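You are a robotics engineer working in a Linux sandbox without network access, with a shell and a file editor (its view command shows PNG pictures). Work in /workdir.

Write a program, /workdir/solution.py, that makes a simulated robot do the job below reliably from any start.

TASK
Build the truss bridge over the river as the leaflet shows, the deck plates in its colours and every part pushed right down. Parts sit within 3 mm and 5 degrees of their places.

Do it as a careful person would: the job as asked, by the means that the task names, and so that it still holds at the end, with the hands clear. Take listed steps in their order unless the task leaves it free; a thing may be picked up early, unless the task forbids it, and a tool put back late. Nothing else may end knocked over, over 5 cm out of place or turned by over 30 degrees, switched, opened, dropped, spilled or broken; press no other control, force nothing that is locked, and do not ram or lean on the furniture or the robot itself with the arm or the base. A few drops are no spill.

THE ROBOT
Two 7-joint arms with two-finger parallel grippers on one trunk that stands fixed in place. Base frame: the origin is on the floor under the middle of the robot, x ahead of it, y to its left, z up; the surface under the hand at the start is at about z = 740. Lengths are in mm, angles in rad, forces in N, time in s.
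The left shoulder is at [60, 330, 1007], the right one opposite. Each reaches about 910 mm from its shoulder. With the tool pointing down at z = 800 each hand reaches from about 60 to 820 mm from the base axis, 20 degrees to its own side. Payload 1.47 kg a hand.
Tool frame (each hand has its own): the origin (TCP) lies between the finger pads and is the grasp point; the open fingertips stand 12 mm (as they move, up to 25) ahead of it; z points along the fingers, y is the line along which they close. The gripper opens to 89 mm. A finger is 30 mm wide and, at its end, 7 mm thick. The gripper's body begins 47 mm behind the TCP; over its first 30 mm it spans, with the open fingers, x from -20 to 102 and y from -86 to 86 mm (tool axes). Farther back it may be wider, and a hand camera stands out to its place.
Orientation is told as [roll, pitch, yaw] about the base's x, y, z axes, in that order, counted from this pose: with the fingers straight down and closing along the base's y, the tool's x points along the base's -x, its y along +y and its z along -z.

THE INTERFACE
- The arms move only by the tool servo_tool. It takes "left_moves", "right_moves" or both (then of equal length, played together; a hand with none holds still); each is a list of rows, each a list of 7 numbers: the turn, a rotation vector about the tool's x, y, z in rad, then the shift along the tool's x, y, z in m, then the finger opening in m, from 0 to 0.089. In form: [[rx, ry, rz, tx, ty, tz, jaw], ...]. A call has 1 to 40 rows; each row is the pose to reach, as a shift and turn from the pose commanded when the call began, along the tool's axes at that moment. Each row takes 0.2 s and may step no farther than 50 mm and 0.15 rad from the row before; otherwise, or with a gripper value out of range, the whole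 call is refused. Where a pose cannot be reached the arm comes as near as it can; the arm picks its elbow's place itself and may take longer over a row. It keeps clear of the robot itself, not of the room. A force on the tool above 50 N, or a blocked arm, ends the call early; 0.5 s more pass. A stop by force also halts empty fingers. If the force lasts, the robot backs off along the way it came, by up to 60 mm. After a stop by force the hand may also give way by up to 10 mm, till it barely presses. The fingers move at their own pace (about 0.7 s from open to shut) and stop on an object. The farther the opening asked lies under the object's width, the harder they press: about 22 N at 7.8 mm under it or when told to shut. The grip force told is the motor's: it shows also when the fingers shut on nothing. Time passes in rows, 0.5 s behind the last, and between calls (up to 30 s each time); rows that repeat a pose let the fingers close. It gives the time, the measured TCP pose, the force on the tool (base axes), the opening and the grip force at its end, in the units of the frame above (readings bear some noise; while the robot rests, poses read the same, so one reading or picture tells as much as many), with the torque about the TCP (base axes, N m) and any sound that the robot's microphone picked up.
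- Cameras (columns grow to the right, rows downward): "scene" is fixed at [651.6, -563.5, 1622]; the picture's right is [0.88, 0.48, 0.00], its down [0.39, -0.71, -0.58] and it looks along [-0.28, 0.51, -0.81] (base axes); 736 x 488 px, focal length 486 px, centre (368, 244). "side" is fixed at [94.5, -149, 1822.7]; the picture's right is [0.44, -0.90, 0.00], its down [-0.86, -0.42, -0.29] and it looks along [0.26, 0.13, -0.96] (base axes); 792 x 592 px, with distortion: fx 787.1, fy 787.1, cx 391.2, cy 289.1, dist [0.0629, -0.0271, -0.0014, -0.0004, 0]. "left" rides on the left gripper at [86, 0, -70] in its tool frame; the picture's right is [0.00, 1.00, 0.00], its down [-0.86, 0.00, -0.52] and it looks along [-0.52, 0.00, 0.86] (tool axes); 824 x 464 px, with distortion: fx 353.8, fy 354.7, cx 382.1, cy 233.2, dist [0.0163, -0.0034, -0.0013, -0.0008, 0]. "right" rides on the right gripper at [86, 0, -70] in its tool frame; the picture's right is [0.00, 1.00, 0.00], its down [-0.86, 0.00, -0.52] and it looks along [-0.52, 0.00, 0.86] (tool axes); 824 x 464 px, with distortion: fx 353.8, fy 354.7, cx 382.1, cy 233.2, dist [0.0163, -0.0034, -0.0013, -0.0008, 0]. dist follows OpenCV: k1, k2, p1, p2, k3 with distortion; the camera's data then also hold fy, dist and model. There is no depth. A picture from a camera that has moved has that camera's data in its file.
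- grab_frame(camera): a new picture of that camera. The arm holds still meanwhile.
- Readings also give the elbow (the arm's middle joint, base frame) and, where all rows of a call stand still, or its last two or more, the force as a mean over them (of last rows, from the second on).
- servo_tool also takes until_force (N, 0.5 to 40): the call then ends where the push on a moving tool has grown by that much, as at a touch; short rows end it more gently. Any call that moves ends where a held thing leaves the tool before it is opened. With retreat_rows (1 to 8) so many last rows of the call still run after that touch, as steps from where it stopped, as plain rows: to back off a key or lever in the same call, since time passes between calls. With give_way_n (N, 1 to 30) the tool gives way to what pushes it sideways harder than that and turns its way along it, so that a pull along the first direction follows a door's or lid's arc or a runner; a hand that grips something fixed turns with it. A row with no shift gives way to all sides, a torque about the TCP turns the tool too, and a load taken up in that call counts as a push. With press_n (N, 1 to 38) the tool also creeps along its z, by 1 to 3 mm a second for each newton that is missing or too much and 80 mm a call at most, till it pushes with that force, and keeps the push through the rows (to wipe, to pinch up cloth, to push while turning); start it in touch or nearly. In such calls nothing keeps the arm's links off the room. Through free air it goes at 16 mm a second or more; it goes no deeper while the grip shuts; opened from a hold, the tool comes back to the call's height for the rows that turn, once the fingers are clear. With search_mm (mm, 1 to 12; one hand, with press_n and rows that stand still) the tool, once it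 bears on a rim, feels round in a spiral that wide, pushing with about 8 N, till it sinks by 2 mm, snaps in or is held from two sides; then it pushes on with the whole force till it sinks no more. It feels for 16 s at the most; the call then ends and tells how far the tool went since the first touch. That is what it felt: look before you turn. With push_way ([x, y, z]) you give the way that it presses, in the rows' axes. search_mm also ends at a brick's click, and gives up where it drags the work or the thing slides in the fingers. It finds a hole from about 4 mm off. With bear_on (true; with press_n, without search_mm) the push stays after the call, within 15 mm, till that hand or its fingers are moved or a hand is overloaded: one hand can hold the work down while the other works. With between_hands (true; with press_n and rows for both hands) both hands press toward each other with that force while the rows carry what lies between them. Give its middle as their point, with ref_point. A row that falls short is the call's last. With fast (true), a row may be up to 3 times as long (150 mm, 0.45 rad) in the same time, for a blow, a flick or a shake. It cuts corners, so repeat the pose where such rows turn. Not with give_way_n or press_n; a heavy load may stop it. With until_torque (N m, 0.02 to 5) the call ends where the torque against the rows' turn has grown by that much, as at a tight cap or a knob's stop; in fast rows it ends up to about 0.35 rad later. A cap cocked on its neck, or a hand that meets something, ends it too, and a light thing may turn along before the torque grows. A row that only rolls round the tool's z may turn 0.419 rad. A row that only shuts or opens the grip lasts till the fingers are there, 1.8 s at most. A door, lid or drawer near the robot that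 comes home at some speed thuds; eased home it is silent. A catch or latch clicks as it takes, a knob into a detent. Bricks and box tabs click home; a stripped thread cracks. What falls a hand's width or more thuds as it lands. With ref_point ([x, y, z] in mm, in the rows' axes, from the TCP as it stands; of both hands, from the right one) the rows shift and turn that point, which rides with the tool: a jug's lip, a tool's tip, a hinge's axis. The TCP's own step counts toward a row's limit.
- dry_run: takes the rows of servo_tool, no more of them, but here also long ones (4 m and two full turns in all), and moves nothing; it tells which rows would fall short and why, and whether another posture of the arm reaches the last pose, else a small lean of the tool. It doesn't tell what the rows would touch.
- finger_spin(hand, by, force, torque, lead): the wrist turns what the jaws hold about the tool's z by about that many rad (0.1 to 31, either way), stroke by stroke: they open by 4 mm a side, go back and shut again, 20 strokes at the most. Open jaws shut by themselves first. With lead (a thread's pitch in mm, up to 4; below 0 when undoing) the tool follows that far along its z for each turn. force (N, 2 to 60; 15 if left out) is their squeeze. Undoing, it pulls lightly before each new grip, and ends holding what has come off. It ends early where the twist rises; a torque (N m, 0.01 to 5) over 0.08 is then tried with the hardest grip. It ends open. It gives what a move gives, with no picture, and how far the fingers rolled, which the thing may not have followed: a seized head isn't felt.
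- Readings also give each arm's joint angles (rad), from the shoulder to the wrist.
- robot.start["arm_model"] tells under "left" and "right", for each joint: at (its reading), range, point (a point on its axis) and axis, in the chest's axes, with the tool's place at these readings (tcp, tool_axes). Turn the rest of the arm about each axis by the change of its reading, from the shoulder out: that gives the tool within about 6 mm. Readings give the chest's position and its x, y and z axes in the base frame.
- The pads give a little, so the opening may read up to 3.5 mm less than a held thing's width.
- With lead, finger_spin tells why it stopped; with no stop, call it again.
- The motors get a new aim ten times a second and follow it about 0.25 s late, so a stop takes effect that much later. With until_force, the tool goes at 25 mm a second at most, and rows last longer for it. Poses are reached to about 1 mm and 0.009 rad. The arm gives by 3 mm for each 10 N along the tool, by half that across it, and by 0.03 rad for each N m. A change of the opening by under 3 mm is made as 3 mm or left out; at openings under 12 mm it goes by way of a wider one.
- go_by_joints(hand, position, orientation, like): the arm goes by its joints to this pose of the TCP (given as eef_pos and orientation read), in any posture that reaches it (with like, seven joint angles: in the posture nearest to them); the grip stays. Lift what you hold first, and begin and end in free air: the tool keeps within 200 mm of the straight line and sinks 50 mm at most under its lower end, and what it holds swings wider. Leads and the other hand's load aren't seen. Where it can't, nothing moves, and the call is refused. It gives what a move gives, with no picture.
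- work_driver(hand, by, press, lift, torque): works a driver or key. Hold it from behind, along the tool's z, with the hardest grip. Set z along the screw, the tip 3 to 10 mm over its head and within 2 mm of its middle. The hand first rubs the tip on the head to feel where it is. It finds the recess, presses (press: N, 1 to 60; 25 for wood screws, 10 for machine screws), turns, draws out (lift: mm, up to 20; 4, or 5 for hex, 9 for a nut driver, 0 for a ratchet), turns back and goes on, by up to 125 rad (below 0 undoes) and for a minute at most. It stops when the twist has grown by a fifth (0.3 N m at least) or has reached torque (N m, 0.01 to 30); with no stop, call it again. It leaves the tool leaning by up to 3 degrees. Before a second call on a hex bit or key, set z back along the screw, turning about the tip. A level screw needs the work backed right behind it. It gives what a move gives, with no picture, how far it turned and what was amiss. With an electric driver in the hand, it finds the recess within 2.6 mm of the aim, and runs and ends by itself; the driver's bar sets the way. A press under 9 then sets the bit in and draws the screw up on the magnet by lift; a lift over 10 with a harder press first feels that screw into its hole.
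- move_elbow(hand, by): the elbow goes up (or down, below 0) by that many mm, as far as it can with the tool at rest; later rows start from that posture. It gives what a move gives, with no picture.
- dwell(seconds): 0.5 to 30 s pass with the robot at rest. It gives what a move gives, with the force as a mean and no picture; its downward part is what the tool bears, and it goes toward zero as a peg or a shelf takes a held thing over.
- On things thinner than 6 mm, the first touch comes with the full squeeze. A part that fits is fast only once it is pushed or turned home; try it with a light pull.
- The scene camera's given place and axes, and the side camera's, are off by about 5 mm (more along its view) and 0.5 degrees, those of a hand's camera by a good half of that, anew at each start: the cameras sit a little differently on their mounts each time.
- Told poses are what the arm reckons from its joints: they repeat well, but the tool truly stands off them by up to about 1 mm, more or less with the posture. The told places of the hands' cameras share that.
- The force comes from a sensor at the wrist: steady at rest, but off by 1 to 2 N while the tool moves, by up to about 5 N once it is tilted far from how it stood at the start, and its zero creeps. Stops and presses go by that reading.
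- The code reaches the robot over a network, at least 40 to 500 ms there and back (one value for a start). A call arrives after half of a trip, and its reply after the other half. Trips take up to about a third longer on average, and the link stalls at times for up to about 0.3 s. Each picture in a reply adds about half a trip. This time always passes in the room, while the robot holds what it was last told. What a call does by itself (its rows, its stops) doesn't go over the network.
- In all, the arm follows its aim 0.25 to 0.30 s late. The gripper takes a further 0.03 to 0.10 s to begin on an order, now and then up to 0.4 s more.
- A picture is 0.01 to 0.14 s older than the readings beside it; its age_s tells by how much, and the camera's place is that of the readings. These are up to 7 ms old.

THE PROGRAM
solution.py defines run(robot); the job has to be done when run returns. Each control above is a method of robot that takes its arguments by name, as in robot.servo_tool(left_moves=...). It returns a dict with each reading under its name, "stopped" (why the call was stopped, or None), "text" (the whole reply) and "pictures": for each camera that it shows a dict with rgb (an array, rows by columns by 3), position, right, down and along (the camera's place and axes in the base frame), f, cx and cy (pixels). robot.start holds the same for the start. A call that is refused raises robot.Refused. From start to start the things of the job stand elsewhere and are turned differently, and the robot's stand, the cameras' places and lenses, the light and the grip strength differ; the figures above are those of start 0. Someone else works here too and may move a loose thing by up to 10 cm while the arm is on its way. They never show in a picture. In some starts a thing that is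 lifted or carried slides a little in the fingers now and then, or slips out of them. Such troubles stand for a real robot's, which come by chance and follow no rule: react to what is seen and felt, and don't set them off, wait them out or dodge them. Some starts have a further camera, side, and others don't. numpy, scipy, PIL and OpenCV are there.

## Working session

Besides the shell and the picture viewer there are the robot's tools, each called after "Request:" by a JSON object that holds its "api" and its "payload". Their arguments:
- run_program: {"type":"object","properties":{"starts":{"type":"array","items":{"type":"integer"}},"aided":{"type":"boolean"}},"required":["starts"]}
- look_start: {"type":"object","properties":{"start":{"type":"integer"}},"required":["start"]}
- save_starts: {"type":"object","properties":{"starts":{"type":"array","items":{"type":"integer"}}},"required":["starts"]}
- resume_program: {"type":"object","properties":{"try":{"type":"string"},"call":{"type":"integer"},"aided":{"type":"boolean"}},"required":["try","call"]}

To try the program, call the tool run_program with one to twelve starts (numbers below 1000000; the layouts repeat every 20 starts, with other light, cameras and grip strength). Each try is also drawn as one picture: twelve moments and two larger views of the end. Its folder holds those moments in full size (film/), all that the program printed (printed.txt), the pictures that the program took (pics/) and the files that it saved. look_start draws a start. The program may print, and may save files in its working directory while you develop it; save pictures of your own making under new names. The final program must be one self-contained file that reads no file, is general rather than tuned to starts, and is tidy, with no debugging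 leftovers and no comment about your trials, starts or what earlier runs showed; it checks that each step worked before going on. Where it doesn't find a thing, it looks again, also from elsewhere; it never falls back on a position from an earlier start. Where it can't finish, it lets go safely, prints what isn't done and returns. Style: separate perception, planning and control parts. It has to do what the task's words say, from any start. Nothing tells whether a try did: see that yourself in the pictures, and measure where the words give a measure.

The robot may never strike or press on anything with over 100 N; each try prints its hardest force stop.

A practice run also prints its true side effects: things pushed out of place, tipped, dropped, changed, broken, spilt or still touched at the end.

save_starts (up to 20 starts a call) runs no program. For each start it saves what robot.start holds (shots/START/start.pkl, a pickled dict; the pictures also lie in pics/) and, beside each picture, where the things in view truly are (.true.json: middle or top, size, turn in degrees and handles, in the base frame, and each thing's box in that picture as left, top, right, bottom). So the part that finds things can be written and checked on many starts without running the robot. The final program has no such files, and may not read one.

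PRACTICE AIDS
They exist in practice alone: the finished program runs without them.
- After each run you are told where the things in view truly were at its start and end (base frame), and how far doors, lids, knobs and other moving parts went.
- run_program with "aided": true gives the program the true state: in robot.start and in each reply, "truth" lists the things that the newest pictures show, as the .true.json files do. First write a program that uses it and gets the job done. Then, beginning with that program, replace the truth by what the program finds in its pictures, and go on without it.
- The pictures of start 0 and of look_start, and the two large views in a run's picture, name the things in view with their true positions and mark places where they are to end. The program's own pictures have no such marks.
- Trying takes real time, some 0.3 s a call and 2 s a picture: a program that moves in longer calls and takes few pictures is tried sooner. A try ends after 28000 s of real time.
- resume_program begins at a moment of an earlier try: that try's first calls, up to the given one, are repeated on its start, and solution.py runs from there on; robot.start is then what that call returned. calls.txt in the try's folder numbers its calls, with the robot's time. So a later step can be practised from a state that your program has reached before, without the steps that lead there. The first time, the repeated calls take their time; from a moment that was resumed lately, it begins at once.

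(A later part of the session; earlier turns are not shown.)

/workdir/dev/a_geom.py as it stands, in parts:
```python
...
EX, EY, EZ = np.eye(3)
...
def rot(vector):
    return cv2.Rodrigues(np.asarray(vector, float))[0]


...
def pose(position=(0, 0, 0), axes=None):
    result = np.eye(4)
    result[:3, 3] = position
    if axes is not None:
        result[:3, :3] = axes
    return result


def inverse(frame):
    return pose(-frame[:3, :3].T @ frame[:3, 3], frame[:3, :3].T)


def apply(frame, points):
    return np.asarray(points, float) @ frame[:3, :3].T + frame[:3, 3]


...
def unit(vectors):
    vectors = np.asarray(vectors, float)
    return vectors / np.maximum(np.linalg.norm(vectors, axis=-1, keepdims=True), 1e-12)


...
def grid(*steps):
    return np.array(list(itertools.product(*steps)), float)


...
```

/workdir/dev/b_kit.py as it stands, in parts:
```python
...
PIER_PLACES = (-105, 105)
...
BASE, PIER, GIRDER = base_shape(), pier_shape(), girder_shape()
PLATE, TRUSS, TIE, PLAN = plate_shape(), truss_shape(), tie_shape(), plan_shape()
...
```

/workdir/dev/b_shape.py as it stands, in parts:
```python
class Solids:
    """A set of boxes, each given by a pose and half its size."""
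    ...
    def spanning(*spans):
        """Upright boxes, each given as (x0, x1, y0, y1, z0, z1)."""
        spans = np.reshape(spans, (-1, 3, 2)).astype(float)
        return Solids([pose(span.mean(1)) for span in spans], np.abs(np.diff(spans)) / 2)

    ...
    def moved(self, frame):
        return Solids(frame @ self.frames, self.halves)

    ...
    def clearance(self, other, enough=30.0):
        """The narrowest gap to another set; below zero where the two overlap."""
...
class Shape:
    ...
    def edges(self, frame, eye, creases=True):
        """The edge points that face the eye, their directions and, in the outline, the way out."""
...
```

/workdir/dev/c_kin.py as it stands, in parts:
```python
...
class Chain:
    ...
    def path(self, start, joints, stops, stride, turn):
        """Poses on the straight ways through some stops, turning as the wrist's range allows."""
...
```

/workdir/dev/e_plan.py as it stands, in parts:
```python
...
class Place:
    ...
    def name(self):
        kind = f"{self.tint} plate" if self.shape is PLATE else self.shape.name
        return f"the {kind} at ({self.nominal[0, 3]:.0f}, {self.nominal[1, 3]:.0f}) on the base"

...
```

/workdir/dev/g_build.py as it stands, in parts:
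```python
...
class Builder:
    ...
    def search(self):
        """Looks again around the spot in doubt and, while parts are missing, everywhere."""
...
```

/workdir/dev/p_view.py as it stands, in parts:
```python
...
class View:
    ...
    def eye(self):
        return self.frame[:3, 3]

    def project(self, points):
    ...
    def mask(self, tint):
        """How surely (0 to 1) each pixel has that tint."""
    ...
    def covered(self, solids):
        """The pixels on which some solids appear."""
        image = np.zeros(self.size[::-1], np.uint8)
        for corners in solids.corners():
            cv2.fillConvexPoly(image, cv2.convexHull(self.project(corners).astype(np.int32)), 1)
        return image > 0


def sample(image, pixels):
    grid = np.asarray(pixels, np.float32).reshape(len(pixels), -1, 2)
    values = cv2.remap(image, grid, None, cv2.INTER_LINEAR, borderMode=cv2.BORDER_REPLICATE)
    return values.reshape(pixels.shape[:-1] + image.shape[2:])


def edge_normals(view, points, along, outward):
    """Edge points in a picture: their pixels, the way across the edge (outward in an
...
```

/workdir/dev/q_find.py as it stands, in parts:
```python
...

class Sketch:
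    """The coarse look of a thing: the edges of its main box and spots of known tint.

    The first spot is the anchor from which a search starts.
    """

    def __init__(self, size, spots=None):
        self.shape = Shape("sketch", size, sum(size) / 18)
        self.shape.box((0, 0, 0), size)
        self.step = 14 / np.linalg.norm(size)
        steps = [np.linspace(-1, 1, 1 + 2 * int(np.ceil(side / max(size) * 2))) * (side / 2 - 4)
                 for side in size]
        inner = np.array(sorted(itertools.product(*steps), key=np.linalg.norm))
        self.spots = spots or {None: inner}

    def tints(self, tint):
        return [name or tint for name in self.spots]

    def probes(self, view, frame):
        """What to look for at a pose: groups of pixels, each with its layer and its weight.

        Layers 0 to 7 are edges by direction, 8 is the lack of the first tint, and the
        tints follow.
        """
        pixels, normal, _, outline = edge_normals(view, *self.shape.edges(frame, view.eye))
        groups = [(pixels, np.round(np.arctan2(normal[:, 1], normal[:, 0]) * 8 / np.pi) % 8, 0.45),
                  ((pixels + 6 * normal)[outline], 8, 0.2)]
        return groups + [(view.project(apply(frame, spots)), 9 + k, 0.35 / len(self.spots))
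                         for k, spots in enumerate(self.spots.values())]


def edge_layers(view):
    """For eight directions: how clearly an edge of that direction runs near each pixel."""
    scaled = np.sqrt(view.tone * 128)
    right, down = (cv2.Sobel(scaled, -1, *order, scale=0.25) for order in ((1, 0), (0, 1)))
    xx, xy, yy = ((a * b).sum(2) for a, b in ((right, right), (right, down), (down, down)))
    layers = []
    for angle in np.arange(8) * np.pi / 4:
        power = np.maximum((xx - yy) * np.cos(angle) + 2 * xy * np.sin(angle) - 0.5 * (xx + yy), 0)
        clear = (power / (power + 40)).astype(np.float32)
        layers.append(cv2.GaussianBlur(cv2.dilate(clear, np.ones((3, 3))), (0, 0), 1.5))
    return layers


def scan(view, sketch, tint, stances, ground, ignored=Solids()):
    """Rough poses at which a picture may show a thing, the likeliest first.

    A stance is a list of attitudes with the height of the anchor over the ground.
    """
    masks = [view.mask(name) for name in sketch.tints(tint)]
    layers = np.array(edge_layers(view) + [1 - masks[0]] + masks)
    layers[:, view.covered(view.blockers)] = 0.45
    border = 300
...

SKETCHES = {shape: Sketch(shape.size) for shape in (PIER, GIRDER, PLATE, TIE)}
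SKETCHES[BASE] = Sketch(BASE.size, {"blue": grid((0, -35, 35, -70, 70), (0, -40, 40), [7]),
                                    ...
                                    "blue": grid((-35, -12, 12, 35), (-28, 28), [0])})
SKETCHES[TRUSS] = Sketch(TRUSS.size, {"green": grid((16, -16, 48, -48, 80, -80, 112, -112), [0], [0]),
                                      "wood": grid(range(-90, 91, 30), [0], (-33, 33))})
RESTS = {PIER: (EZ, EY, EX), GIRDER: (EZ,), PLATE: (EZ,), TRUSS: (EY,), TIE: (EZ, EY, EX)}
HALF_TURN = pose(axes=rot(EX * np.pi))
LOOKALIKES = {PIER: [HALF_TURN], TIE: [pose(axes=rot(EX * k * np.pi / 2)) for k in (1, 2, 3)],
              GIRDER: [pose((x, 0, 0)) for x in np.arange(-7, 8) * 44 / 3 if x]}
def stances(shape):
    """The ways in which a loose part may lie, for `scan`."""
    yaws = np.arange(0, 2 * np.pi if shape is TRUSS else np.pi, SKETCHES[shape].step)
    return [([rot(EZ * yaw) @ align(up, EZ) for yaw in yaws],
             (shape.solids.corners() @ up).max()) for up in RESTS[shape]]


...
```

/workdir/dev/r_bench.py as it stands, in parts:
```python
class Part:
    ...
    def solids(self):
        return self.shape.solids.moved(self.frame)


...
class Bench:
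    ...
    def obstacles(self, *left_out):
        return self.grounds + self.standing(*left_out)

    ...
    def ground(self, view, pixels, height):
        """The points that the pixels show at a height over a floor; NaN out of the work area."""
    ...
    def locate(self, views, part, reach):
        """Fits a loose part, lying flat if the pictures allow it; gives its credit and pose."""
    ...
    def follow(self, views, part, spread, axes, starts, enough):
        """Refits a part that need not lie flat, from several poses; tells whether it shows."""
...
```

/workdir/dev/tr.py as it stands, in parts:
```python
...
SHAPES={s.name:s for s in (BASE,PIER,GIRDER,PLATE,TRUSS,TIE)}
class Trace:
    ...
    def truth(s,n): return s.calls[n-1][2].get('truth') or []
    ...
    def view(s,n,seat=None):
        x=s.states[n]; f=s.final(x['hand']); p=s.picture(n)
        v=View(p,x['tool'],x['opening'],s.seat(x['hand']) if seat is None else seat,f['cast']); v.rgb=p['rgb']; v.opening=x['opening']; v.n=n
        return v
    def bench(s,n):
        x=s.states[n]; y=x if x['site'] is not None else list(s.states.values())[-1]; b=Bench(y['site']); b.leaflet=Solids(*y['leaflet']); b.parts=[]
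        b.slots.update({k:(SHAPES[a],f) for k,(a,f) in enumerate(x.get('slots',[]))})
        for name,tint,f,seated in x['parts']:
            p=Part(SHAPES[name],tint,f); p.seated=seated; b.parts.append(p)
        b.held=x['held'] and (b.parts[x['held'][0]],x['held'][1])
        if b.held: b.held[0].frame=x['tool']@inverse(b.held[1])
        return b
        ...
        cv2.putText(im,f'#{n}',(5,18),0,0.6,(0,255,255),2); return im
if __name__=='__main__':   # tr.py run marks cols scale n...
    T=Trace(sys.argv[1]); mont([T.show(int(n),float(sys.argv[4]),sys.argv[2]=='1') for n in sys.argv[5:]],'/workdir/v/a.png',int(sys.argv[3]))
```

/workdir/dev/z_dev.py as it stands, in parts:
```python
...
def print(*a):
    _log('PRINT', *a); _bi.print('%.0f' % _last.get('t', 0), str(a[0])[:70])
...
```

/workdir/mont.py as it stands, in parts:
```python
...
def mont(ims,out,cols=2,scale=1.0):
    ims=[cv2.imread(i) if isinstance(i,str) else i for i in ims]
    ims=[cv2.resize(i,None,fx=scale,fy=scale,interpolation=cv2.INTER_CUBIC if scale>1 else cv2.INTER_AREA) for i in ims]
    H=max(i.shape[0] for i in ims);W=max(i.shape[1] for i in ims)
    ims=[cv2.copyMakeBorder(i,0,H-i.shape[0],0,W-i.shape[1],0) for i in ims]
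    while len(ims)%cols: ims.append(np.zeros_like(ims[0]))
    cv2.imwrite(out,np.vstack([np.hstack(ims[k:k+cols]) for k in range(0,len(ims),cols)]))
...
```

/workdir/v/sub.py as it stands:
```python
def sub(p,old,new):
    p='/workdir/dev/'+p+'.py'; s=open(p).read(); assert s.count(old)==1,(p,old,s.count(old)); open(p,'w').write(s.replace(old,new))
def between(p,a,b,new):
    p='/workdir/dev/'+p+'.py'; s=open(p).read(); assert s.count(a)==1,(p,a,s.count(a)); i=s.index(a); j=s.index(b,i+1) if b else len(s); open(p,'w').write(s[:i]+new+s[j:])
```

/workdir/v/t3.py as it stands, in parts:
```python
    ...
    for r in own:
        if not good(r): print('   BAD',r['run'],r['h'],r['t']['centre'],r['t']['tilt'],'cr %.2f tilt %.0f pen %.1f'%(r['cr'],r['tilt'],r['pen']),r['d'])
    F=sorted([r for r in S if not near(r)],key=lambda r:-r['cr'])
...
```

View /workdir/v/a.png

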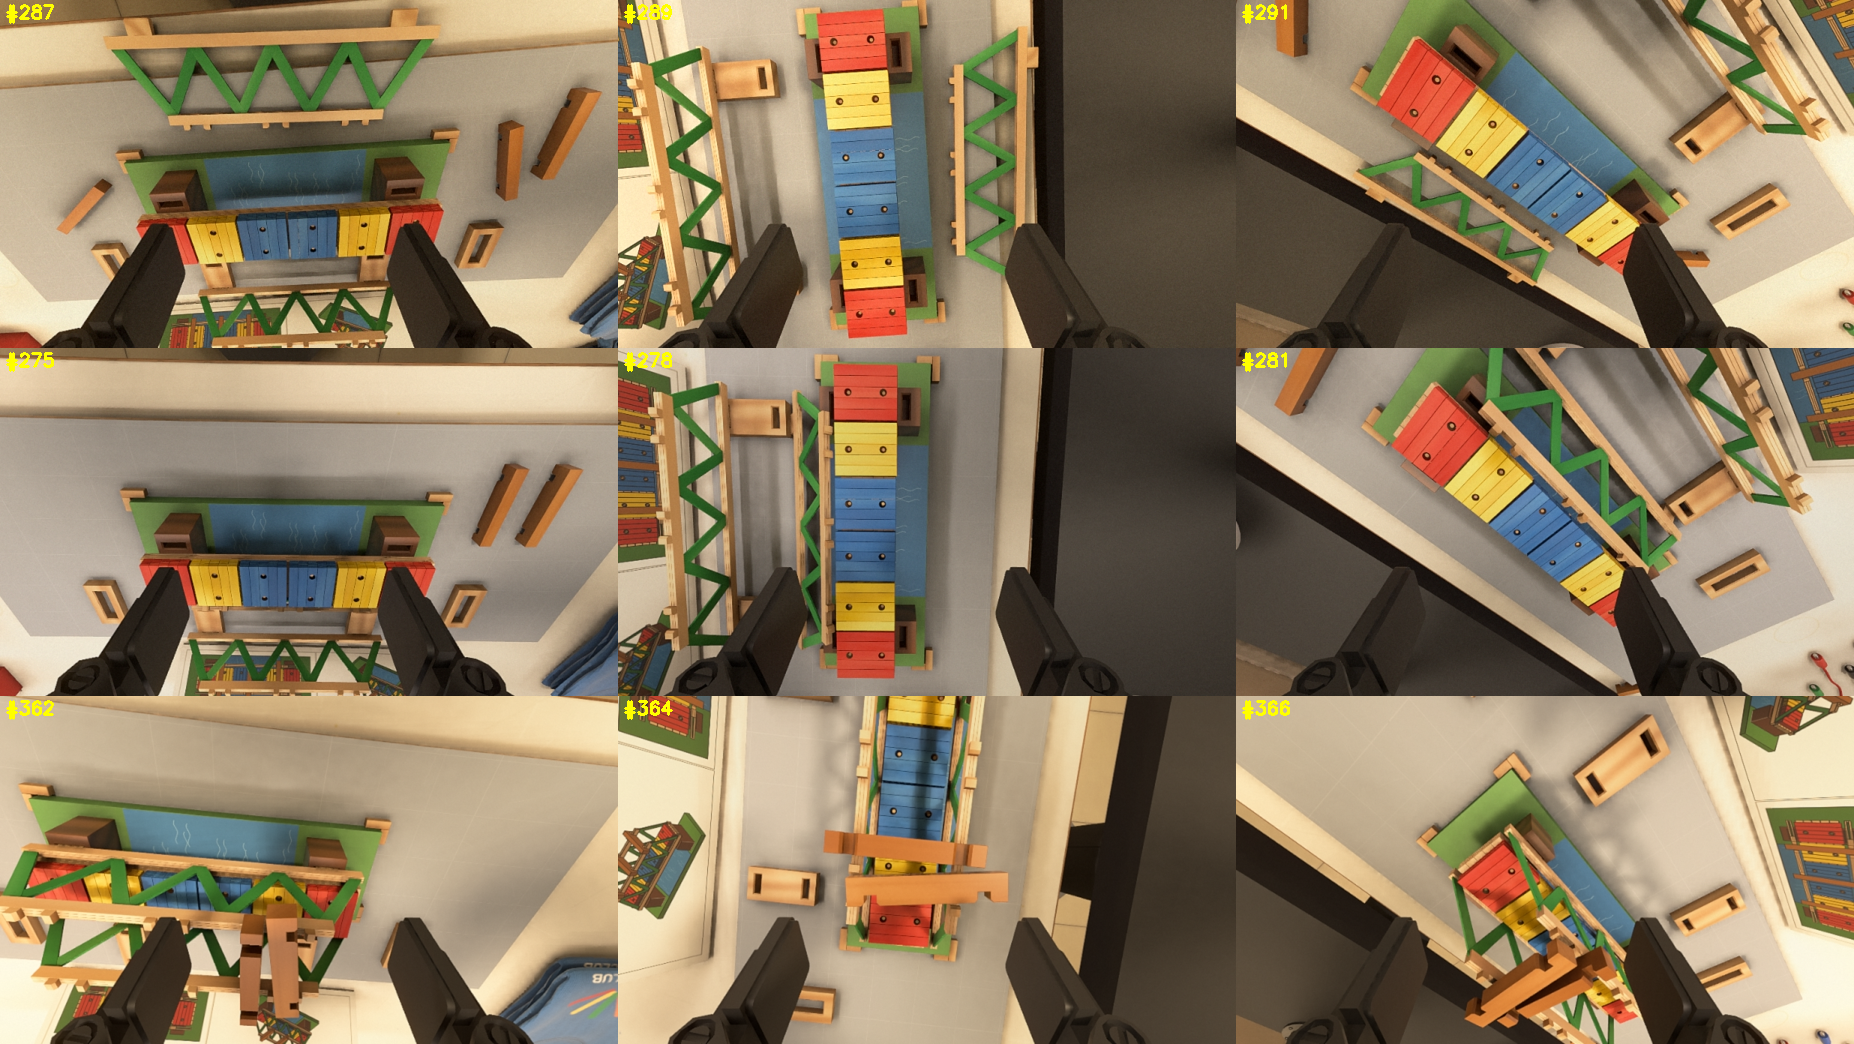

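```bash
cd /workdir && export OMP_NUM_THREADS=1 OPENBLAS_NUM_THREADS=1 && cp -r dev dev_bak7 && python - <<'E'
import sys; sys.path.insert(0,'v')
from sub import *
between('q_find','    def probes(self, view, frame):','def edge_layers','''    def probes(self, view, frames):
        """What to look for at some poses: for each a row of pixels, their layers and weights."""
        turn, centre = frames[:, :3, :3].transpose(0, 2, 1), frames[:, None, :3, 3]
        points, along, face, other_face = (row @ turn for row in self.shape.samples.transpose(1, 0, 2))
        points += centre
        first, second = (((view.eye - points) * side).sum(2) > 0 for side in (face, other_face))
        pixels = view.project(points)
        normal = unit(view.project(points + along) - pixels)[..., ::-1] * [1, -1]
        normal *= np.sign(((pixels - view.project(centre)) * normal).sum(2, keepdims=True))
        way = np.round(np.arctan2(normal[..., 1], normal[..., 0]) * 8 / np.pi) % 8
        groups = [(pixels, way, first | second, 0.45), (pixels + 6 * normal, 8, first ^ second, 0.2)]
        groups += [(view.project(centre + spots @ turn), 9 + k, np.ones((len(frames), len(spots))),
                    0.35 / len(self.spots)) for k, spots in enumerate(self.spots.values())]
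        rows = [(pixels, np.broadcast_to(layer, used.shape), weight * used / used.sum(1, keepdims=True))
                for pixels, layer, used, weight in groups]
        return [np.concatenate(column, 1) for column in zip(*rows)]


''')
between('q_find','def scan(view,','SKETCHES = ','''def clue_layers(view, sketch, tint):
    """The layers that a sketch is held against, with a border that tells nothing.

    Layers 0 to 7 are edges by direction, 8 is the lack of the first tint, and the tints follow.
    """
    masks = [view.mask(name) for name in sketch.tints(tint)]
    layers = np.array(edge_layers(view) + [1 - masks[0]] + masks)
    layers[:, view.covered(view.blockers)] = 0.45
    return np.pad(layers, ((0, 0), (BORDER, BORDER), (BORDER, BORDER)), constant_values=0.35)


def scan(view, sketch, tint, stances, ground, ignored=Solids()):
    """Rough poses at which a picture may show a thing that lies level, the likeliest first.

    A stance is a list of attitudes with the height of the anchor over the ground.
    """
    layers = clue_layers(view, sketch, tint)
    strides = np.array([1, layers.shape[2]])
    seeds = (cv2.blur(view.mask(sketch.tints(tint)[0]), (5, 5)) > 0.6) & ~view.covered(view.blockers + ignored)
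    seeds = 2 * np.argwhere(seeds[::2, ::2])[:, ::-1]
    if not len(seeds):
        return []
    found = []
    for attitudes, height in stances:
        frames = np.array([pose(-axes @ sketch.anchor, axes) for axes in attitudes])
        places = ground(view, seeds, height)
        usable = np.isfinite(places[:, 2])
        pixels, places = seeds[usable], places[usable]
        tiles = pixels // 64 @ [1, 64]
        scores, turns = np.zeros(len(pixels)), np.zeros(len(pixels), int)
        for tile in np.unique(tiles):
            members = np.nonzero(tiles == tile)[0]
            middle = places[members].mean(0)
            probes, layer, weights = sketch.probes(view, pose(middle) @ frames)
            offsets = np.clip(np.round(probes - view.project(middle)), -BORDER, BORDER)
            offsets = (offsets @ strides + layer * layers[0].size).astype(int)
            starts = (pixels[members, None] + BORDER) @ strides
            results = np.array([layers.take(starts + row[weight > 0]) @ weight[weight > 0]
                                for row, weight in zip(offsets, weights)])
            scores[members], turns[members] = results.max(0), results.argmax(0)
        for _ in range(5):
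            if not scores.any():
                break
            best = scores.argmax()
            found.append((scores[best], pose(places[best]) @ frames[turns[best]]))
            scores[np.linalg.norm(places - places[best], axis=1) < 18] = 0
    return sorted(found, key=lambda item: -item[0])


''')
sub('q_find','''        self.spots = spots or {None: inner}
''','''        self.spots = spots or {None: inner}
        self.anchor = next(iter(self.spots.values()))[0]
''')
sub('q_find','''class Sketch:''','''BORDER = 300


class Sketch:''')
E
cat > v/k2.py <<'E'
import sys; sys.path.insert(0,'dev')
from tr import *
import importlib.util
old={}
exec(''.join(open(f'/workdir/dev_bak7/{n}.py').read() for n in ('a_geom','b_shape','b_kit','p_view','q_find')),old)
T=Trace('013_start204'); b=T.bench(45)
for n in (21,40):
  v=T.view(n)
  for sh,t in ((PLATE,'red'),(TIE,'wood'),(PIER,'wood'),(GIRDER,'wood'),(TRUSS,'wood')):
    t0=time.time(); a=scan(v,SKETCHES[sh],t,stances(sh),b.ground); t1=time.time()
    o=old[sh.name.upper()]; c=old['scan'](v,old['SKETCHES'][o],t,old['stances'](o),b.ground); t2=time.time()
    print(sh.name,'%.1f %.1f'%(t1-t0,t2-t1),[(round(float(s),2),f[:2,3].round().tolist()) for s,f in a[:3]],[(round(float(s),2),f[:2,3].round().tolist()) for s,f in c[:3]])
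E
python v/k2.py
```

```text
plate 0.1 0.1 [(0.95, [531.0, 386.0]), (0.65, [538.0, 399.0]), (0.55, [520.0, 400.0])] [(0.95, [531.0, 386.0]), (0.66, [525.0, 400.0]), (0.62, [544.0, 397.0])]
tie 0.4 1.5 [(0.83, [526.0, 7.0]), (0.81, [484.0, 12.0]), (0.81, [526.0, 77.0])] [(0.83, [526.0, 7.0]), (0.82, [467.0, 119.0]), (0.81, [484.0, 12.0])]
pier 0.5 1.7 [(0.75, [340.0, 283.0]), (0.72, [322.0, 286.0]), (0.71, [320.0, 287.0])] [(0.75, [340.0, 283.0]), (0.72, [322.0, 286.0]), (0.71, [320.0, 287.0])]
girder 0.4 1.5 [(0.61, [591.0, 82.0]), (0.6, [546.0, 15.0]), (0.59, [496.0, 104.0])] [(0.61, [591.0, 82.0]), (0.6, [546.0, 15.0]), (0.59, [496.0, 104.0])]
truss 0.2 1.1 [(0.54, [527.0, 2.0]), (0.51, [534.0, 10.0]), (0.5, [537.0, -39.0])] [(0.54, [527.0, 2.0]), (0.51, [534.0, 10.0]), (0.5, [537.0, -39.0])]
plate 0.1 0.1 [(0.91, [340.0, -237.0]), (0.69, [663.0, -491.0]), (0.66, [613.0, 1.0])] [(0.91, [340.0, -237.0]), (0.69, [663.0, -491.0]), (0.66, [613.0, 1.0])]
tie 0.3 1.3 [(0.87, [525.0, 33.0]), (0.84, [465.0, -103.0]), (0.83, [525.0, -32.0])] [(0.87, [525.0, 33.0]), (0.87, [465.0, -103.0]), (0.83, [525.0, -32.0])]
pier 0.3 1.4 [(0.83, [542.0, -245.0]), (0.81, [543.0, -245.0]), (0.8, [554.0, -243.0])] [(0.81, [541.0, -244.0]), (0.8, [554.0, -243.0]), (0.8, [542.0, -245.0])]
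girder 0.3 1.2 [(0.71, [546.0, 2.0]), (0.68, [546.0, 40.0]), (0.67, [546.0, -25.0])] [(0.71, [546.0, 2.0]), (0.68, [546.0, 40.0]), (0.67, [546.0, -25.0])]
truss 0.2 1.2 [(0.58, [613.0, -0.0]), (0.57, [593.0, 20.0]), (0.57, [526.0, 19.0])] [(0.58, [526.0, 19.0]), (0.58, [613.0, -0.0]), (0.57, [593.0, 20.0])]
```

```bash
cd /workdir && export OMP_NUM_THREADS=1 OPENBLAS_NUM_THREADS=1 && cat > v/k3.py <<'E'
import sys; sys.path.insert(0,'dev')
from tr import *
def likeness(view,layers,sketch,frames):
    pixels,layer,weights=sketch.probes(view,frames)
    pixels=np.clip(pixels+BORDER+0.5,0,np.array(layers.shape[:0:-1])-1).astype(int)
    return (layers[layer.astype(int),pixels[...,1],pixels[...,0]]*weights).sum(1)
def rummage(views,sketch,tint,region,known,N=60000,keep=(1500,500,200,100),suppress=True):
    random=np.random.default_rng(0); layers=[clue_layers(v,sketch,tint) for v in views]
    if suppress:
      for v,L in zip(views,layers):
        for part in known:
            pixels,normal,_,_=edge_normals(v,*part.shape.edges(part.frame,v.eye))
            way=np.round(np.arctan2(normal[:,1],normal[:,0])*8/np.pi).astype(int)%8
            for (x,y),k in zip(np.clip(pixels+BORDER,5,None).round().astype(int),way):
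                for j in (-1,0,1): w=L[(k+j)%8,y-3:y+4,x-3:x+4]; np.minimum(w,0.35,out=w)
    points=apply(region.frames[0],random.uniform(-1,1,(600000,3))*region.halves[0])
    tinted=sum(sample(v.mask(sketch.tints(tint)[0]),v.project(points).reshape(-1,1000,2)).ravel()*((np.abs(v.project(points)-v.size/2)<v.size/2).all(1)) for v in views)
    points=points[tinted>min(1.6,len(views)-0.4)]; print('pts',len(points),end=' ')
    frames=np.tile(np.eye(4),(N,1,1)); frames[:,:3,:3]=Rotation.random(N,random).as_matrix()
    frames[:,:3,3]=random.choice(points,N)-frames[:,:3,:3]@sketch.anchor
    size=np.maximum(np.roll(sketch.shape.size,1),np.roll(sketch.shape.size,2))
    for count,step in zip(keep,(5,3,2,1)):
        scores=np.concatenate([sum(likeness(v,L,sketch,chunk) for v,L in zip(views,layers)) for chunk in np.array_split(frames,len(frames)//500)])/len(views)
        order=np.argsort(-scores); cells=np.unique((frames[order,:3,3]//12).astype(int),axis=0,return_index=True)[1]
        best=order[np.sort(cells)[:count]]; frames,scores=frames[best],scores[best]
        if step==1: break
        many=np.repeat(frames,30000//count,0); twists=random.normal(0,step,(len(many),6))*np.r_[2,1,1,2/size]
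        d=np.tile(np.eye(4),(len(many),1,1)); d[:,:3,3]=twists[:,:3]; d[:,:3,:3]=Rotation.from_rotvec(twists[:,3:]).as_matrix()
        frames=np.concatenate([frames,many@d])
    return list(zip(scores,frames))
CASES=[('013_start201',(287,289,291),TRUSS,'wood'),('013_start202',(275,278,281),TRUSS,'wood'),('013_start208',(362,364,366),TIE,'wood')]
if __name__=='__main__':
  ims=[]
  for run,N,sh,tint in CASES:
    T=Trace(run); b=T.bench(N[-1]); views=[T.view(n) for n in N]
    tr=list({tuple(t['centre']) for n in N for t in T.truth(n) if sh.name in t['name']})
    region=Solids.spanning((-200,200,-170,200,-18,150)).moved(b.site); t0=time.time()
    R=rummage(views,SKETCHES[sh],tint,region,b.parts); print(run,'%.0fs'%(time.time()-t0),tr)
    for s,f in R[:14]:
        p=Part(sh,tint,f); w,g=b.locate(views,p,7)
        print('  %.2f'%s,f[:3,3].round(),f[:3,0],'err %.0f'%min(np.linalg.norm(f[:3,3]-t) for t in tr),'-> %.2f'%w,g[:3,3].round(),'tilt %.0f'%np.degrees(np.arccos(g[2,2])))
E
python v/k3.py
```

```text
pts 14480 013_start201 11s [(245.0, 6.0, 753.0), (523.0, 10.0, 798.0)]
  0.76 [248.   4. 754.] [ 0.04  1.   -0.02] err 4 -> 0.33 [248.   4. 754.] tilt 90
  0.73 [250.  37. 754.] [-0.03 -1.   -0.07] err 32 -> 0.32 [250.  37. 753.] tilt 87
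  0.73 [250.  38. 758.] [-0.03 -1.   -0.08] err 32 -> 0.32 [250.  37. 753.] tilt 87
  0.72 [249.  33. 758.] [-0.03 -1.   -0.09] err 28 -> 0.32 [250.  33. 753.] tilt 87
  0.71 [251.  35. 749.] [-0.04 -1.    0.02] err 30 -> 0.51 [250.  38. 752.] tilt 93
  0.70 [247.   7. 757.] [-0.01 -1.    0.05] err 5 -> 0.33 [248.   7. 754.] tilt 90
  0.68 [252.  40. 753.] [-0.06 -1.   -0.04] err 35 -> 0.50 [250.  38. 752.] tilt 93
  0.67 [248. -22. 749.] [ 0.06  0.99 -0.08] err 28 -> 0.51 [248. -26. 752.] tilt 93
  0.67 [253.   6. 757.] [0.04 1.   0.  ] err 9 -> 0.33 [248.   7. 754.] tilt 90
  0.67 [252.  36. 754.] [-0.05 -1.   -0.04] err 31 -> 0.51 [250.  38. 752.] tilt 93
  0.67 [252.   7. 755.] [ 0.02  1.   -0.03] err 8 -> 0.33 [248.   8. 754.] tilt 90
  0.66 [247.  12. 753.] [ 0.01  1.   -0.06] err 7 -> 0.28 [249.  12. 754.] tilt 90
  0.66 [244. -26. 752.] [ 0.08  0.99 -0.07] err 32 -> 0.51 [248. -26. 752.] tilt 93
  0.66 [247.  13. 757.] [ 0.01  1.   -0.02] err 8 -> 0.27 [249.  13. 754.] tilt 90
pts 12084 013_start202 11s [(432.0, 65.0, 788.0), (523.0, 60.0, 798.0)]
  0.60 [521.  60. 800.] [-0.12  0.98  0.13] err 3 -> 0.62 [523.  62. 802.] tilt 1
  0.60 [431.  32. 790.] [ 0.02 -1.   -0.04] err 33 -> 0.34 [430.  32. 789.] tilt 40
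  0.59 [433.  34. 788.] [ 0.01 -1.   -0.02] err 31 -> 0.34 [430.  34. 789.] tilt 40
  0.59 [524.  61. 799.] [-0.12  0.99  0.12] err 2 -> 0.61 [523.  62. 802.] tilt 1
  0.59 [430.  37. 789.] [ 0.01 -1.   -0.08] err 28 -> 0.36 [430.  38. 789.] tilt 40
  0.58 [523.  61. 804.] [-0.11  0.98  0.14] err 6 -> 0.47 [525.  62. 801.] tilt 0
  0.58 [519.  60. 809.] [-0.14  0.98  0.14] err 12 -> 0.44 [522.  61. 804.] tilt 3
  0.58 [519.  92. 806.] [-0.01  1.    0.  ] err 34 -> 0.33 [522.  91. 802.] tilt 2
  0.58 [523.  94. 803.] [-0.02  1.    0.01] err 34 -> 0.21 [518.  93. 806.] tilt 4
  0.57 [432.  37. 789.] [ 0.03 -1.   -0.07] err 28 -> 0.36 [430.  38. 789.] tilt 40
  0.57 [515.  60. 811.] [-0.14  0.98  0.15] err 15 -> 0.37 [518.  60. 807.] tilt 5
  0.57 [515.  59. 809.] [-0.15  0.98  0.12] err 14 -> 0.35 [517.  61. 807.] tilt 5
  0.57 [519.  97. 803.] [-0.03  1.   -0.02] err 37 -> 0.26 [521.  96. 803.] tilt 1
  0.57 [430.  33. 794.] [-0.03 -0.98  0.18] err 32 -> 0.32 [430.  31. 790.] tilt 40
pts 85210 013_start208 11s [(268.0, -339.0, 748.0), (423.0, 12.0, 888.0), (409.0, 32.0, 891.0)]
  0.74 [407.  32. 890.] [0.99 0.15 0.03] err 2 -> 0.73 [409.  32. 891.] tilt 89
  0.74 [409.  33. 891.] [0.99 0.17 0.01] err 1 -> 0.73 [409.  32. 891.] tilt 89
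  0.66 [548.  73. 763.] [-0.87 -0.12  0.48] err 187 -> 0.00 [547.  75. 757.] tilt 90
  0.66 [434.  37. 888.] [ 0.98  0.14 -0.14] err 25 -> 0.34 [434.  36. 891.] tilt 90
  0.66 [406.  32. 888.] [ 0.99  0.12 -0.04] err 4 -> 0.73 [409.  32. 891.] tilt 89
  0.65 [418.  11. 874.] [-0.95 -0.    0.32] err 15 -> 0.36 [419.  12. 874.] tilt 19
  0.65 [431.  11. 871.] [-0.95  0.    0.3 ] err 19 -> 0.23 [429.  13. 874.] tilt 12
  0.65 [546.  72. 768.] [-0.84 -0.15  0.52] err 182 -> 0.00 [548.  75. 757.] tilt 90
  0.65 [432.  36. 890.] [ 0.99  0.11 -0.11] err 24 -> 0.39 [434.  36. 891.] tilt 89
  0.65 [430.  12. 877.] [-0.98  0.01  0.19] err 13 -> 0.13 [430.  10. 829.] tilt 9
  0.65 [410.  31. 886.] [0.99 0.13 0.11] err 5 -> 0.73 [409.  32. 891.] tilt 89
  0.65 [531.  66. 722.] [ 0.29 -0.21 -0.93] err 205 -> 0.00 [533.  68. 784.] tilt 90
  0.65 [421.  34. 893.] [ 0.98  0.11 -0.14] err 12 -> 0.45 [418.  34. 891.] tilt 89
  0.65 [546.  71. 765.] [-0.83 -0.13  0.54] err 183 -> 0.00 [547.  75. 757.] tilt 90<string>:584: RuntimeWarning: invalid value encountered in divide
```

```bash
cd /workdir && export OMP_NUM_THREADS=1 OPENBLAS_NUM_THREADS=1 && python - <<'E'
import sys; sys.path.insert(0,'v')
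from sub import *
between('q_find','SKETCHES[TRUSS] =','RESTS =','''SKETCHES[TRUSS] = Sketch(TRUSS.size, {
    "green": apply(TRUSS.solids.frames[4] , [(0, 0, 0)]),
    "wood": grid(range(-90, 91, 30), [0], (-33, 33))})
''')
between('q_find','SKETCHES[TRUSS] =','RESTS =','''SKETCHES[TRUSS] = Sketch(TRUSS.size, {
    "green": np.vstack([apply(TRUSS.solids.frames[k], grid((0, -18, 18), [0], [0])) for k in np.arange(4, 12) % 8]),
    "wood": np.vstack([grid(range(-90, 91, 30), [0], (-33, 33)), grid((-128, 128), [0], [-33]),
                       grid(PIER_PLACES, [0], [-44])])})
''')
sub('q_find','weight * used / used.sum(1, keepdims=True))','weight * used / (used.sum(1)[:, None] + 1e-9))')
E
sed -i 's/for s,f in R\[:14\]/for s,f in R[:8]/' v/k3.py; python v/k3.py
```

```text
pts 14480 013_start201 12s [(245.0, 6.0, 753.0), (523.0, 10.0, 798.0)]
  0.72 [248.  11. 754.] [-0.05 -1.   -0.05] err 6 -> 0.68 [249.   6. 753.] tilt 87
  0.70 [249.  11. 758.] [-0.05 -1.   -0.06] err 8 -> 0.68 [249.   6. 753.] tilt 87
  0.68 [248.  34. 754.] [-0.07 -0.99 -0.08] err 28 -> 0.49 [250.  38. 752.] tilt 93
  0.67 [249.  37. 750.] [-0.08 -0.99 -0.09] err 31 -> 0.49 [250.  38. 752.] tilt 93
  0.66 [252.  34. 752.] [-0.07 -1.   -0.05] err 29 -> 0.49 [250.  38. 752.] tilt 93
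  0.65 [252.  37. 750.] [-0.04 -1.   -0.05] err 32 -> 0.49 [250.  38. 752.] tilt 93
  0.65 [251.  37. 757.] [-0.04 -0.99 -0.1 ] err 32 -> 0.49 [250.  38. 753.] tilt 93
  0.64 [247. -24. 760.] [ 0.02  1.   -0.08] err 31 -> 0.49 [248. -26. 752.] tilt 93
pts 12084 013_start202 12s [(432.0, 65.0, 788.0), (523.0, 60.0, 798.0)]
  0.59 [524.  60. 799.] [-0.08  0.99  0.06] err 2 -> 0.63 [524.  62. 801.] tilt 0
  0.59 [520.  59. 804.] [-0.09  0.99  0.06] err 6 -> 0.72 [524.  62. 801.] tilt 0
  0.59 [523.  94. 803.] [-0.02  1.    0.04] err 34 -> 0.16 [524.  93. 802.] tilt 178
  0.59 [521.  92. 805.] [-0.04  1.    0.04] err 33 -> 0.17 [524.  94. 802.] tilt 179
  0.58 [518.  61. 807.] [-0.1   0.99  0.1 ] err 10 -> 0.62 [522.  61. 802.] tilt 1
  0.57 [429.  71. 794.] [-0.03 -1.    0.01] err 9 -> 0.60 [429.  66. 790.] tilt 39
  0.57 [516.  59. 809.] [-0.09  0.99  0.08] err 13 -> 0.53 [520.  61. 804.] tilt 2
  0.56 [527.  28. 796.] [ 0.12 -0.99 -0.11] err 33 -> 0.25 [524.  29. 801.] tilt 178
pts 85210 013_start208 12s [(268.0, -339.0, 748.0), (423.0, 12.0, 888.0), (409.0, 32.0, 891.0)]
  0.74 [407.  32. 890.] [0.99 0.15 0.03] err 2 -> 0.73 [409.  32. 891.] tilt 89
  0.74 [409.  33. 891.] [0.99 0.17 0.01] err 1 -> 0.73 [409.  32. 891.] tilt 89
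  0.66 [548.  73. 763.] [-0.87 -0.12  0.48] err 187 -> 0.00 [547.  75. 757.] tilt 90
  0.66 [434.  37. 888.] [ 0.98  0.14 -0.14] err 25 -> 0.34 [434.  36. 891.] tilt 90
  0.66 [406.  32. 888.] [ 0.99  0.12 -0.04] err 4 -> 0.73 [409.  32. 891.] tilt 89
  0.65 [418.  11. 874.] [-0.95 -0.    0.32] err 15 -> 0.36 [419.  12. 874.] tilt 19
  0.65 [431.  11. 871.] [-0.95  0.    0.3 ] err 19 -> 0.23 [429.  13. 874.] tilt 12
  0.65 [546.  72. 768.] [-0.84 -0.15  0.52] err 182 -> 0.00 [548.  75. 757.] tilt 90
```

```bash
cd /workdir && export OMP_NUM_THREADS=1 OPENBLAS_NUM_THREADS=1 && python - <<'E'
import sys; sys.path.insert(0,'v')
from sub import *
sub('q_find','''def clue_layers(view, sketch, tint):''','''def clue_layers(view, sketch, tint, ignored=Solids()):''')
sub('q_find','''    layers[:, view.covered(view.blockers)] = 0.45
    return''','''    layers[:, view.covered(view.blockers + ignored)] = 0.45
    return''')
sub('q_find','''SKETCHES = {shape''','''def likeness(view, layers, sketch, frames):
    """How much a picture, given by its clue layers, looks like a thing at each of some poses."""
    scores = []
    for batch in np.array_split(frames, 1 + len(frames) // 400):
        pixels, layer, weights = sketch.probes(view, batch)
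        pixels = np.clip(pixels + BORDER + 0.5, 0, np.array(layers.shape[:0:-1]) - 1).astype(int)
        scores.append((layers[layer.astype(int), pixels[..., 1], pixels[..., 0]] * weights).sum(1))
    return np.concatenate(scores)


def rummage(views, sketch, tint, region, ignored, possible):
    """Rough poses, however tilted, at which several pictures may show a thing, the likeliest first.

    Random poses in the region are thinned out to the best ones and varied, round by round.
    """
    random = np.random.default_rng(len(views))
    layers = [clue_layers(view, sketch, tint, ignored) for view in views]
    points = apply(region.frames[0], random.uniform(-1, 1, (800, 800, 3)) * region.halves[0])
    tinted = np.mean([sample(own[9], view.project(points) + BORDER) for view, own in zip(views, layers)], 0)
    if tinted.max() <= 0.7:
        return []
    turns = Rotation.random(60000, random).as_matrix()
    frames = poses(random.choice(points[tinted > 0.7], len(turns)) - turns @ sketch.anchor, turns)
    arms = np.maximum(np.roll(sketch.shape.size, 1), np.roll(sketch.shape.size, 2)) / 2
    for count, step in ((1000, 5), (300, 3), (100, 1.5), (40, 0)):
        scores = np.mean([likeness(view, own, sketch, frames) for view, own in zip(views, layers)], 0)
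        order = np.argsort(-scores)
        firsts = np.unique(frames[order, :3, 3] // 12, axis=0, return_index=True)[1]
        best = list(itertools.islice((k for k in order[np.sort(firsts)] if possible(frames[k], 2 * step)), count))
        if not best or not step:
            return list(zip(scores[best], frames[best]))
        copies = np.repeat(frames[best], 30000 // count, 0)
        twists = random.normal(0, step, (len(copies), 6)) * [2, 1, 1, *(1 / arms)]
        varied = copies @ poses(twists[:, :3], Rotation.from_rotvec(twists[:, 3:]).as_matrix())
        frames = np.concatenate([frames[best], varied])


SKETCHES = {shape''')
sub('a_geom','''def inverse(frame):''','''def poses(positions, axes):
    result = np.tile(np.eye(4), (len(axes), 1, 1))
    result[:, :3, 3], result[:, :3, :3] = positions, axes
    return result


def inverse(frame):''')
E
cat > v/k4.py <<'E'
import sys,re; sys.path.insert(0,'dev')
from tr import *
def cases():
    out=[]
    for d in sorted(glob.glob('runs/01[0-9]_start*/trace.pkl')):
        run=d.split('/')[1]
        if run in('013_start210',) or run<'012': continue
        L=open(f'runs/{run}/out.txt').read().split('\n')
        for l in L:
            m=re.search(r'Move (\w+) (\w+) (\w+) at',l)
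            if m: tint,part=m.group(2),m.group(3)
            if 'left the tool' in l and 'STOP' in l: out.append((run,int(l.split()[1][1:]),part,tint))
    return out
if __name__=='__main__':
 last=None
 for run,n,part,tint in cases()[int(sys.argv[1])::2]:
    if len(sys.argv)>2 and part not in sys.argv[2:]: continue
    if run!=last: T=Trace(run); last=run
    N=[m for m in T.states if m>n][:3]; b=T.bench(N[-1]); views=[T.view(m) for m in N]; sh=SHAPES[part]
    name,kw,r=T.calls[n-1]; p=np.array(r[('left' if 'left_moves' in kw else 'right')+'_eef_pos'])
    tr=[np.array(c) for c in {tuple(t['centre']) for m in N for t in T.truth(m) if part in t['name']} if all(np.linalg.norm(q.frame[:3,3]-c)>9 for q in b.parts)]
    tr.sort(key=lambda c:np.linalg.norm(c-p))
    region=Solids(pose([*p[:2],b.table+75]),(170,170,75)); obstacles=b.obstacles()
    ignored=sum((q.solids for q in b.parts if q.shape in(TRUSS,sh)),Solids())
    def possible(frame,slack): return -6-slack<sh.solids.moved(frame).clearance(obstacles,9+slack)<9+slack
    t0=time.time(); R=rummage(views,SKETCHES[sh],tint,region,ignored,possible); t1=time.time(); res=[]
    for k,(s,f) in enumerate(R[:16]):
        for st in (f,f@HALF_TURN) if sh in(PIER,TIE) else (f,):
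            w,g=b.locate(views,Part(sh,tint,st),7); res.append((w,k,s,min([np.linalg.norm(g[:3,3]-t) for t in tr],default=99)))
    good=[x for x in res if x[3]<6.5]; bad=[x for x in res if x[3]>=6.5]; fmt=lambda x:'%.2f(k%d s%.2f e%.0f)'%x
    print(run[-3:],n,part,'%.0fs'%(t1-t0),tr and apply(inverse(b.site),tr[0]).round(),'good',good and fmt(max(good)),'first',good and min(x[1] for x in good),'bad',bad and fmt(max(bad)),flush=True)
E
python v/k4.py 0 > v/o0.txt 2>&1 & python v/k4.py 1 > v/o1.txt 2>&1; wait; sort -k3,3 v/o0.txt v/o1.txt
```

```text
125 90 girder 10s [ -20. -139.   -2.] good 0.67(k1 s0.75 e2) first 0 bad 0.29(k15 s0.66 e56)
200 105 girder 11s [  -0. -101.    2.] good 0.81(k6 s0.68 e4) first 6 bad 0.63(k0 s0.73 e44)
201 90 girder 11s [   2. -105.    2.] good 0.86(k2 s0.76 e4) first 1 bad 0.63(k15 s0.71 e44)
212 91 girder 12s [ -2. -94.   9.] good 0.76(k14 s0.69 e4) first 4 bad 0.45(k12 s0.69 e33)
213 96 girder 11s [-1.  0. 56.] good 0.83(k10 s0.64 e5) first 0 bad 0.34(k9 s0.64 e45)
218 93 girder 12s [  -2. -110.    6.] good 0.77(k0 s0.84 e3) first 0 bad 0.57(k15 s0.73 e45)
114 44 pier 9s [188.  11.  20.] good 0.60(k2 s0.76 e5) first 0 bad 0.33(k14 s0.59 e17)
115 64 pier 9s [353. 307.  -0.] good 0.61(k0 s0.66 e2) first 0 bad 0.40(k3 s0.62 e8)
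119 43 pier 8s [-352.  371.   -0.] good 0.63(k0 s0.66 e3) first 0 bad 0.37(k5 s0.61 e19)
200 71 pier 9s [277.  84.  22.] good 0.73(k8 s0.72 e1) first 0 bad 0.48(k12 s0.65 e8)
205 51 pier 9s [-263.  195.    6.] good 0.75(k6 s0.73 e1) first 0 bad 0.38(k15 s0.61 e16)
200 139 plate 9s [-323.   39.   -2.] good 0.73(k1 s0.92 e0) first 0 bad 0.33(k15 s0.64 e18)
201 205 plate 6s [-306.  118.   -2.] good 0.86(k9 s0.72 e1) first 0 bad 0.44(k7 s0.73 e20)
201 219 plate 7s [-306.  118.   -2.] good 0.89(k0 s0.92 e1) first 0 bad 0.42(k11 s0.64 e20)
202 113 plate 9s [-107.  -72.    6.] good 0.74(k1 s0.85 e1) first 0 bad 0.32(k9 s0.70 e11)
202 193 plate 7s [398. -34.  -7.] good 0.82(k12 s0.71 e1) first 0 bad 0.42(k8 s0.76 e15)
205 182 plate 9s [148.  79.   3.] good 0.75(k10 s0.67 e1) first 0 bad 0.44(k7 s0.69 e9)
208 134 plate 9s [254.  96.   9.] good 0.83(k2 s0.86 e1) first 0 bad 0.44(k13 s0.68 e167)
212 170 plate 8s [ 141. -165.   -2.] good [] first [] bad 0.47(k0 s0.77 e11)
212 205 plate 6s [ 145. -168. -753.] good [] first [] bad 0.16(k1 s0.42 e796)
213 218 plate 7s [-252.  -33.   14.] good 0.66(k8 s0.79 e1) first 0 bad 0.30(k14 s0.66 e17)
218 151 plate 10s [57. 63.  8.] good 0.69(k7 s0.69 e1) first 0 bad 0.26(k13 s0.67 e9)
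218 243 plate 7s [-313.  141.   -2.] good 0.86(k7 s0.78 e0) first 0 bad 0.45(k12 s0.64 e9)
115 399 tie 8s [-283.  157.    3.] good 0.76(k6 s0.76 e2) first 0 bad 0.51(k7 s0.74 e7)
203 321 tie 9s [112.  79.  -1.] good 0.75(k5 s0.67 e1) first 0 bad 0.42(k7 s0.66 e16)
203 337 tie 10s [-218.  -50.    1.] good 0.80(k2 s0.89 e1) first 0 bad 0.49(k14 s0.70 e10)
204 318 tie 9s [-254.  -65.   -1.] good 0.81(k0 s0.90 e0) first 0 bad 0.46(k5 s0.83 e7)
204 355 tie 9s [198. -87.  -1.] good 0.81(k3 s0.78 e1) first 0 bad 0.46(k10 s0.71 e7)
205 354 tie 9s [-192.   82.    1.] good 0.81(k5 s0.81 e1) first 0 bad 0.46(k8 s0.73 e18)
205 411 tie 9s [] good [] first [] bad 0.00(k15 s0.70 e99)
208 343 tie 10s [-52.   3. 130.] good 0.62(k0 s0.65 e1) first 0 bad 0.36(k4 s0.62 e23)
208 359 tie 10s [-72. -11. 133.] good 0.73(k7 s0.62 e1) first 0 bad 0.42(k12 s0.61 e10)
213 318 tie 10s [-186.  -40.    1.] good 0.75(k4 s0.79 e1) first 0 bad 0.43(k2 s0.80 e9)
213 335 tie 10s [-186.  -39.    1.] good 0.76(k1 s0.90 e0) first 0 bad 0.45(k4 s0.76 e8)
217 277 tie 10s [-207.  -90.    1.] good 0.74(k0 s0.87 e1) first 0 bad 0.47(k6 s0.76 e9)
217 296 tie 11s [-250.  -74.   -1.] good 0.66(k0 s0.87 e2) first 0 bad 0.43(k4 s0.69 e18)
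218 432 tie 9s [-152.  127.    8.] good 0.79(k2 s0.79 e0) first 0 bad 0.48(k5 s0.73 e9)
218 447 tie 9s [-159.   76.   -1.] good 0.81(k2 s0.81 e1) first 0 bad 0.46(k8 s0.71 e9)
200 325 truss 10s [  0. 153.  40.] good [] first [] bad 0.18(k1 s0.47 e79)
201 283 truss 10s [   5. -125.   -5.] good 0.68(k3 s0.73 e4) first 3 bad 0.49(k7 s0.72 e33)
202 271 truss 10s [-5. 62. 30.] good [] first [] bad 0.25(k4 s0.51 e96)
203 247 truss 10s [ -1. 103.  40.] good [] first [] bad 0.24(k3 s0.49 e121)
204 237 truss 10s [ -1. 103.  40.] good 0.71(k3 s0.62 e4) first 3 bad 0.56(k0 s0.67 e33)
205 301 truss 9s [  0. 103.  40.] good [] first [] bad 0.26(k15 s0.47 e106)
208 296 truss 10s [] good [] first [] bad 0.19(k0 s0.52 e99)
218 348 truss 10s [  2. -30.  81.] good [] first [] bad 0.37(k0 s0.55 e96)
```

```bash
cd /workdir && export OMP_NUM_THREADS=1 OPENBLAS_NUM_THREADS=1 && python - <<'E'
import sys; sys.path.insert(0,'v')
from sub import *
sub('q_find','''    if tinted.max() <= 0.7:
        return []
    turns = Rotation.random(60000, random).as_matrix()
    frames = poses(random.choice(points[tinted > 0.7], len(turns)) - turns @ sketch.anchor, turns)
''','''    if tinted.max() <= 0.6:
        return []
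    turns = Rotation.random(300000, random).as_matrix()
    turns = turns[np.abs(turns[:, 2, 0]) * sketch.shape.size[0] < 90][:80000]
    frames = poses(random.choice(points[tinted > 0.6], len(turns)) - turns @ sketch.anchor, turns)
''')
E
python v/k4.py 0 truss > v/o0.txt 2>&1 & python v/k4.py 1 truss > v/o1.txt 2>&1; wait; sort -k3,3 v/o0.txt v/o1.txt
cat > v/k5.py <<'E'
import sys; sys.path.insert(0,'dev')
from tr import *
ims=[]
for run,n in (('013_start200',325),('013_start202',271),('013_start203',247),('013_start218',348)):
    T=Trace(run); N=[m for m in T.states if m>n][:3]; b=T.bench(N[-1]); views=[T.view(m) for m in N]
    tr=[t for m in N for t in T.truth(m) if 'truss' in t['name'] and all(np.linalg.norm(q.frame[:3,3]-t['centre'])>9 for q in b.parts)][0]
    f=pose(tr['centre'],b.site[:3,:3]@rot(EX*np.radians(tr['tilt'])))@pose((0,0,3.5))
    ignored=sum((q.solids for q in b.parts if q.shape is TRUSS),Solids()); sk=SKETCHES[TRUSS]
    print(run,[likeness(v,clue_layers(v,sk,'wood',ig),sk,f[None]) for ig in (ignored,Solids()) for v in views], TRUSS.solids.moved(f).clearance(b.obstacles()), b.locate(views,Part(TRUSS,'wood',f),7)[0])
    for v in views:
        im=np.ascontiguousarray(v.rgb[:,:,::-1]).copy(); im[...,1]=np.where(v.mask('green')>0.5,255,im[...,1]); im[v.covered(ignored)]//=2
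        for p in sk.probes(v,f[None])[0][0]: cv2.circle(im,tuple(p.round().astype(int).tolist()),1,(255,0,255),-1)
        ims.append(cv2.resize(im,None,fx=0.75,fy=0.75))
mont(ims,'v/a.png',3)
E
python v/k5.py
```

```text
200 325 truss 14s [  0. 153.  40.] good 0.74(k0 s0.73 e4) first 0 bad 0.53(k5 s0.62 e33)
201 283 truss 14s [   5. -125.   -5.] good 0.68(k6 s0.70 e4) first 0 bad 0.49(k4 s0.71 e33)
202 271 truss 14s [-5. 62. 30.] good 0.60(k0 s0.63 e3) first 0 bad 0.50(k5 s0.61 e32)
203 247 truss 14s [ -1. 103.  40.] good 0.34(k9 s0.61 e4) first 9 bad 0.58(k12 s0.61 e33)
204 237 truss 14s [ -1. 103.  40.] good 0.71(k2 s0.67 e4) first 2 bad 0.56(k5 s0.65 e33)
205 301 truss 14s [  0. 103.  40.] good 0.83(k2 s0.65 e3) first 2 bad 0.58(k0 s0.67 e33)
208 296 truss 13s [] good [] first [] bad 0.22(k15 s0.48 e99)
218 348 truss 14s [  2. -30.  81.] good [] first [] bad 0.49(k1 s0.62 e32)
013_start200 [array([0.8]), array([0.63]), array([0.79]), array([0.8]), array([0.63]), array([0.79])] 1.0570160856021689 0.7413741287098062
013_start202 [array([0.43]), array([0.73]), array([0.73]), array([0.43]), array([0.73]), array([0.73])] -1.7419766948649178 0.6046553373201731
013_start203 [array([0.73]), array([0.64]), array([0.76]), array([0.77]), array([0.64]), array([0.76])] 1.110542253427413 0.8056774238212484
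013_start218 [array([0.74]), array([0.65]), array([0.58]), array([0.74]), array([0.65]), array([0.58])] -12.065633488396154 0.755813837962482
```

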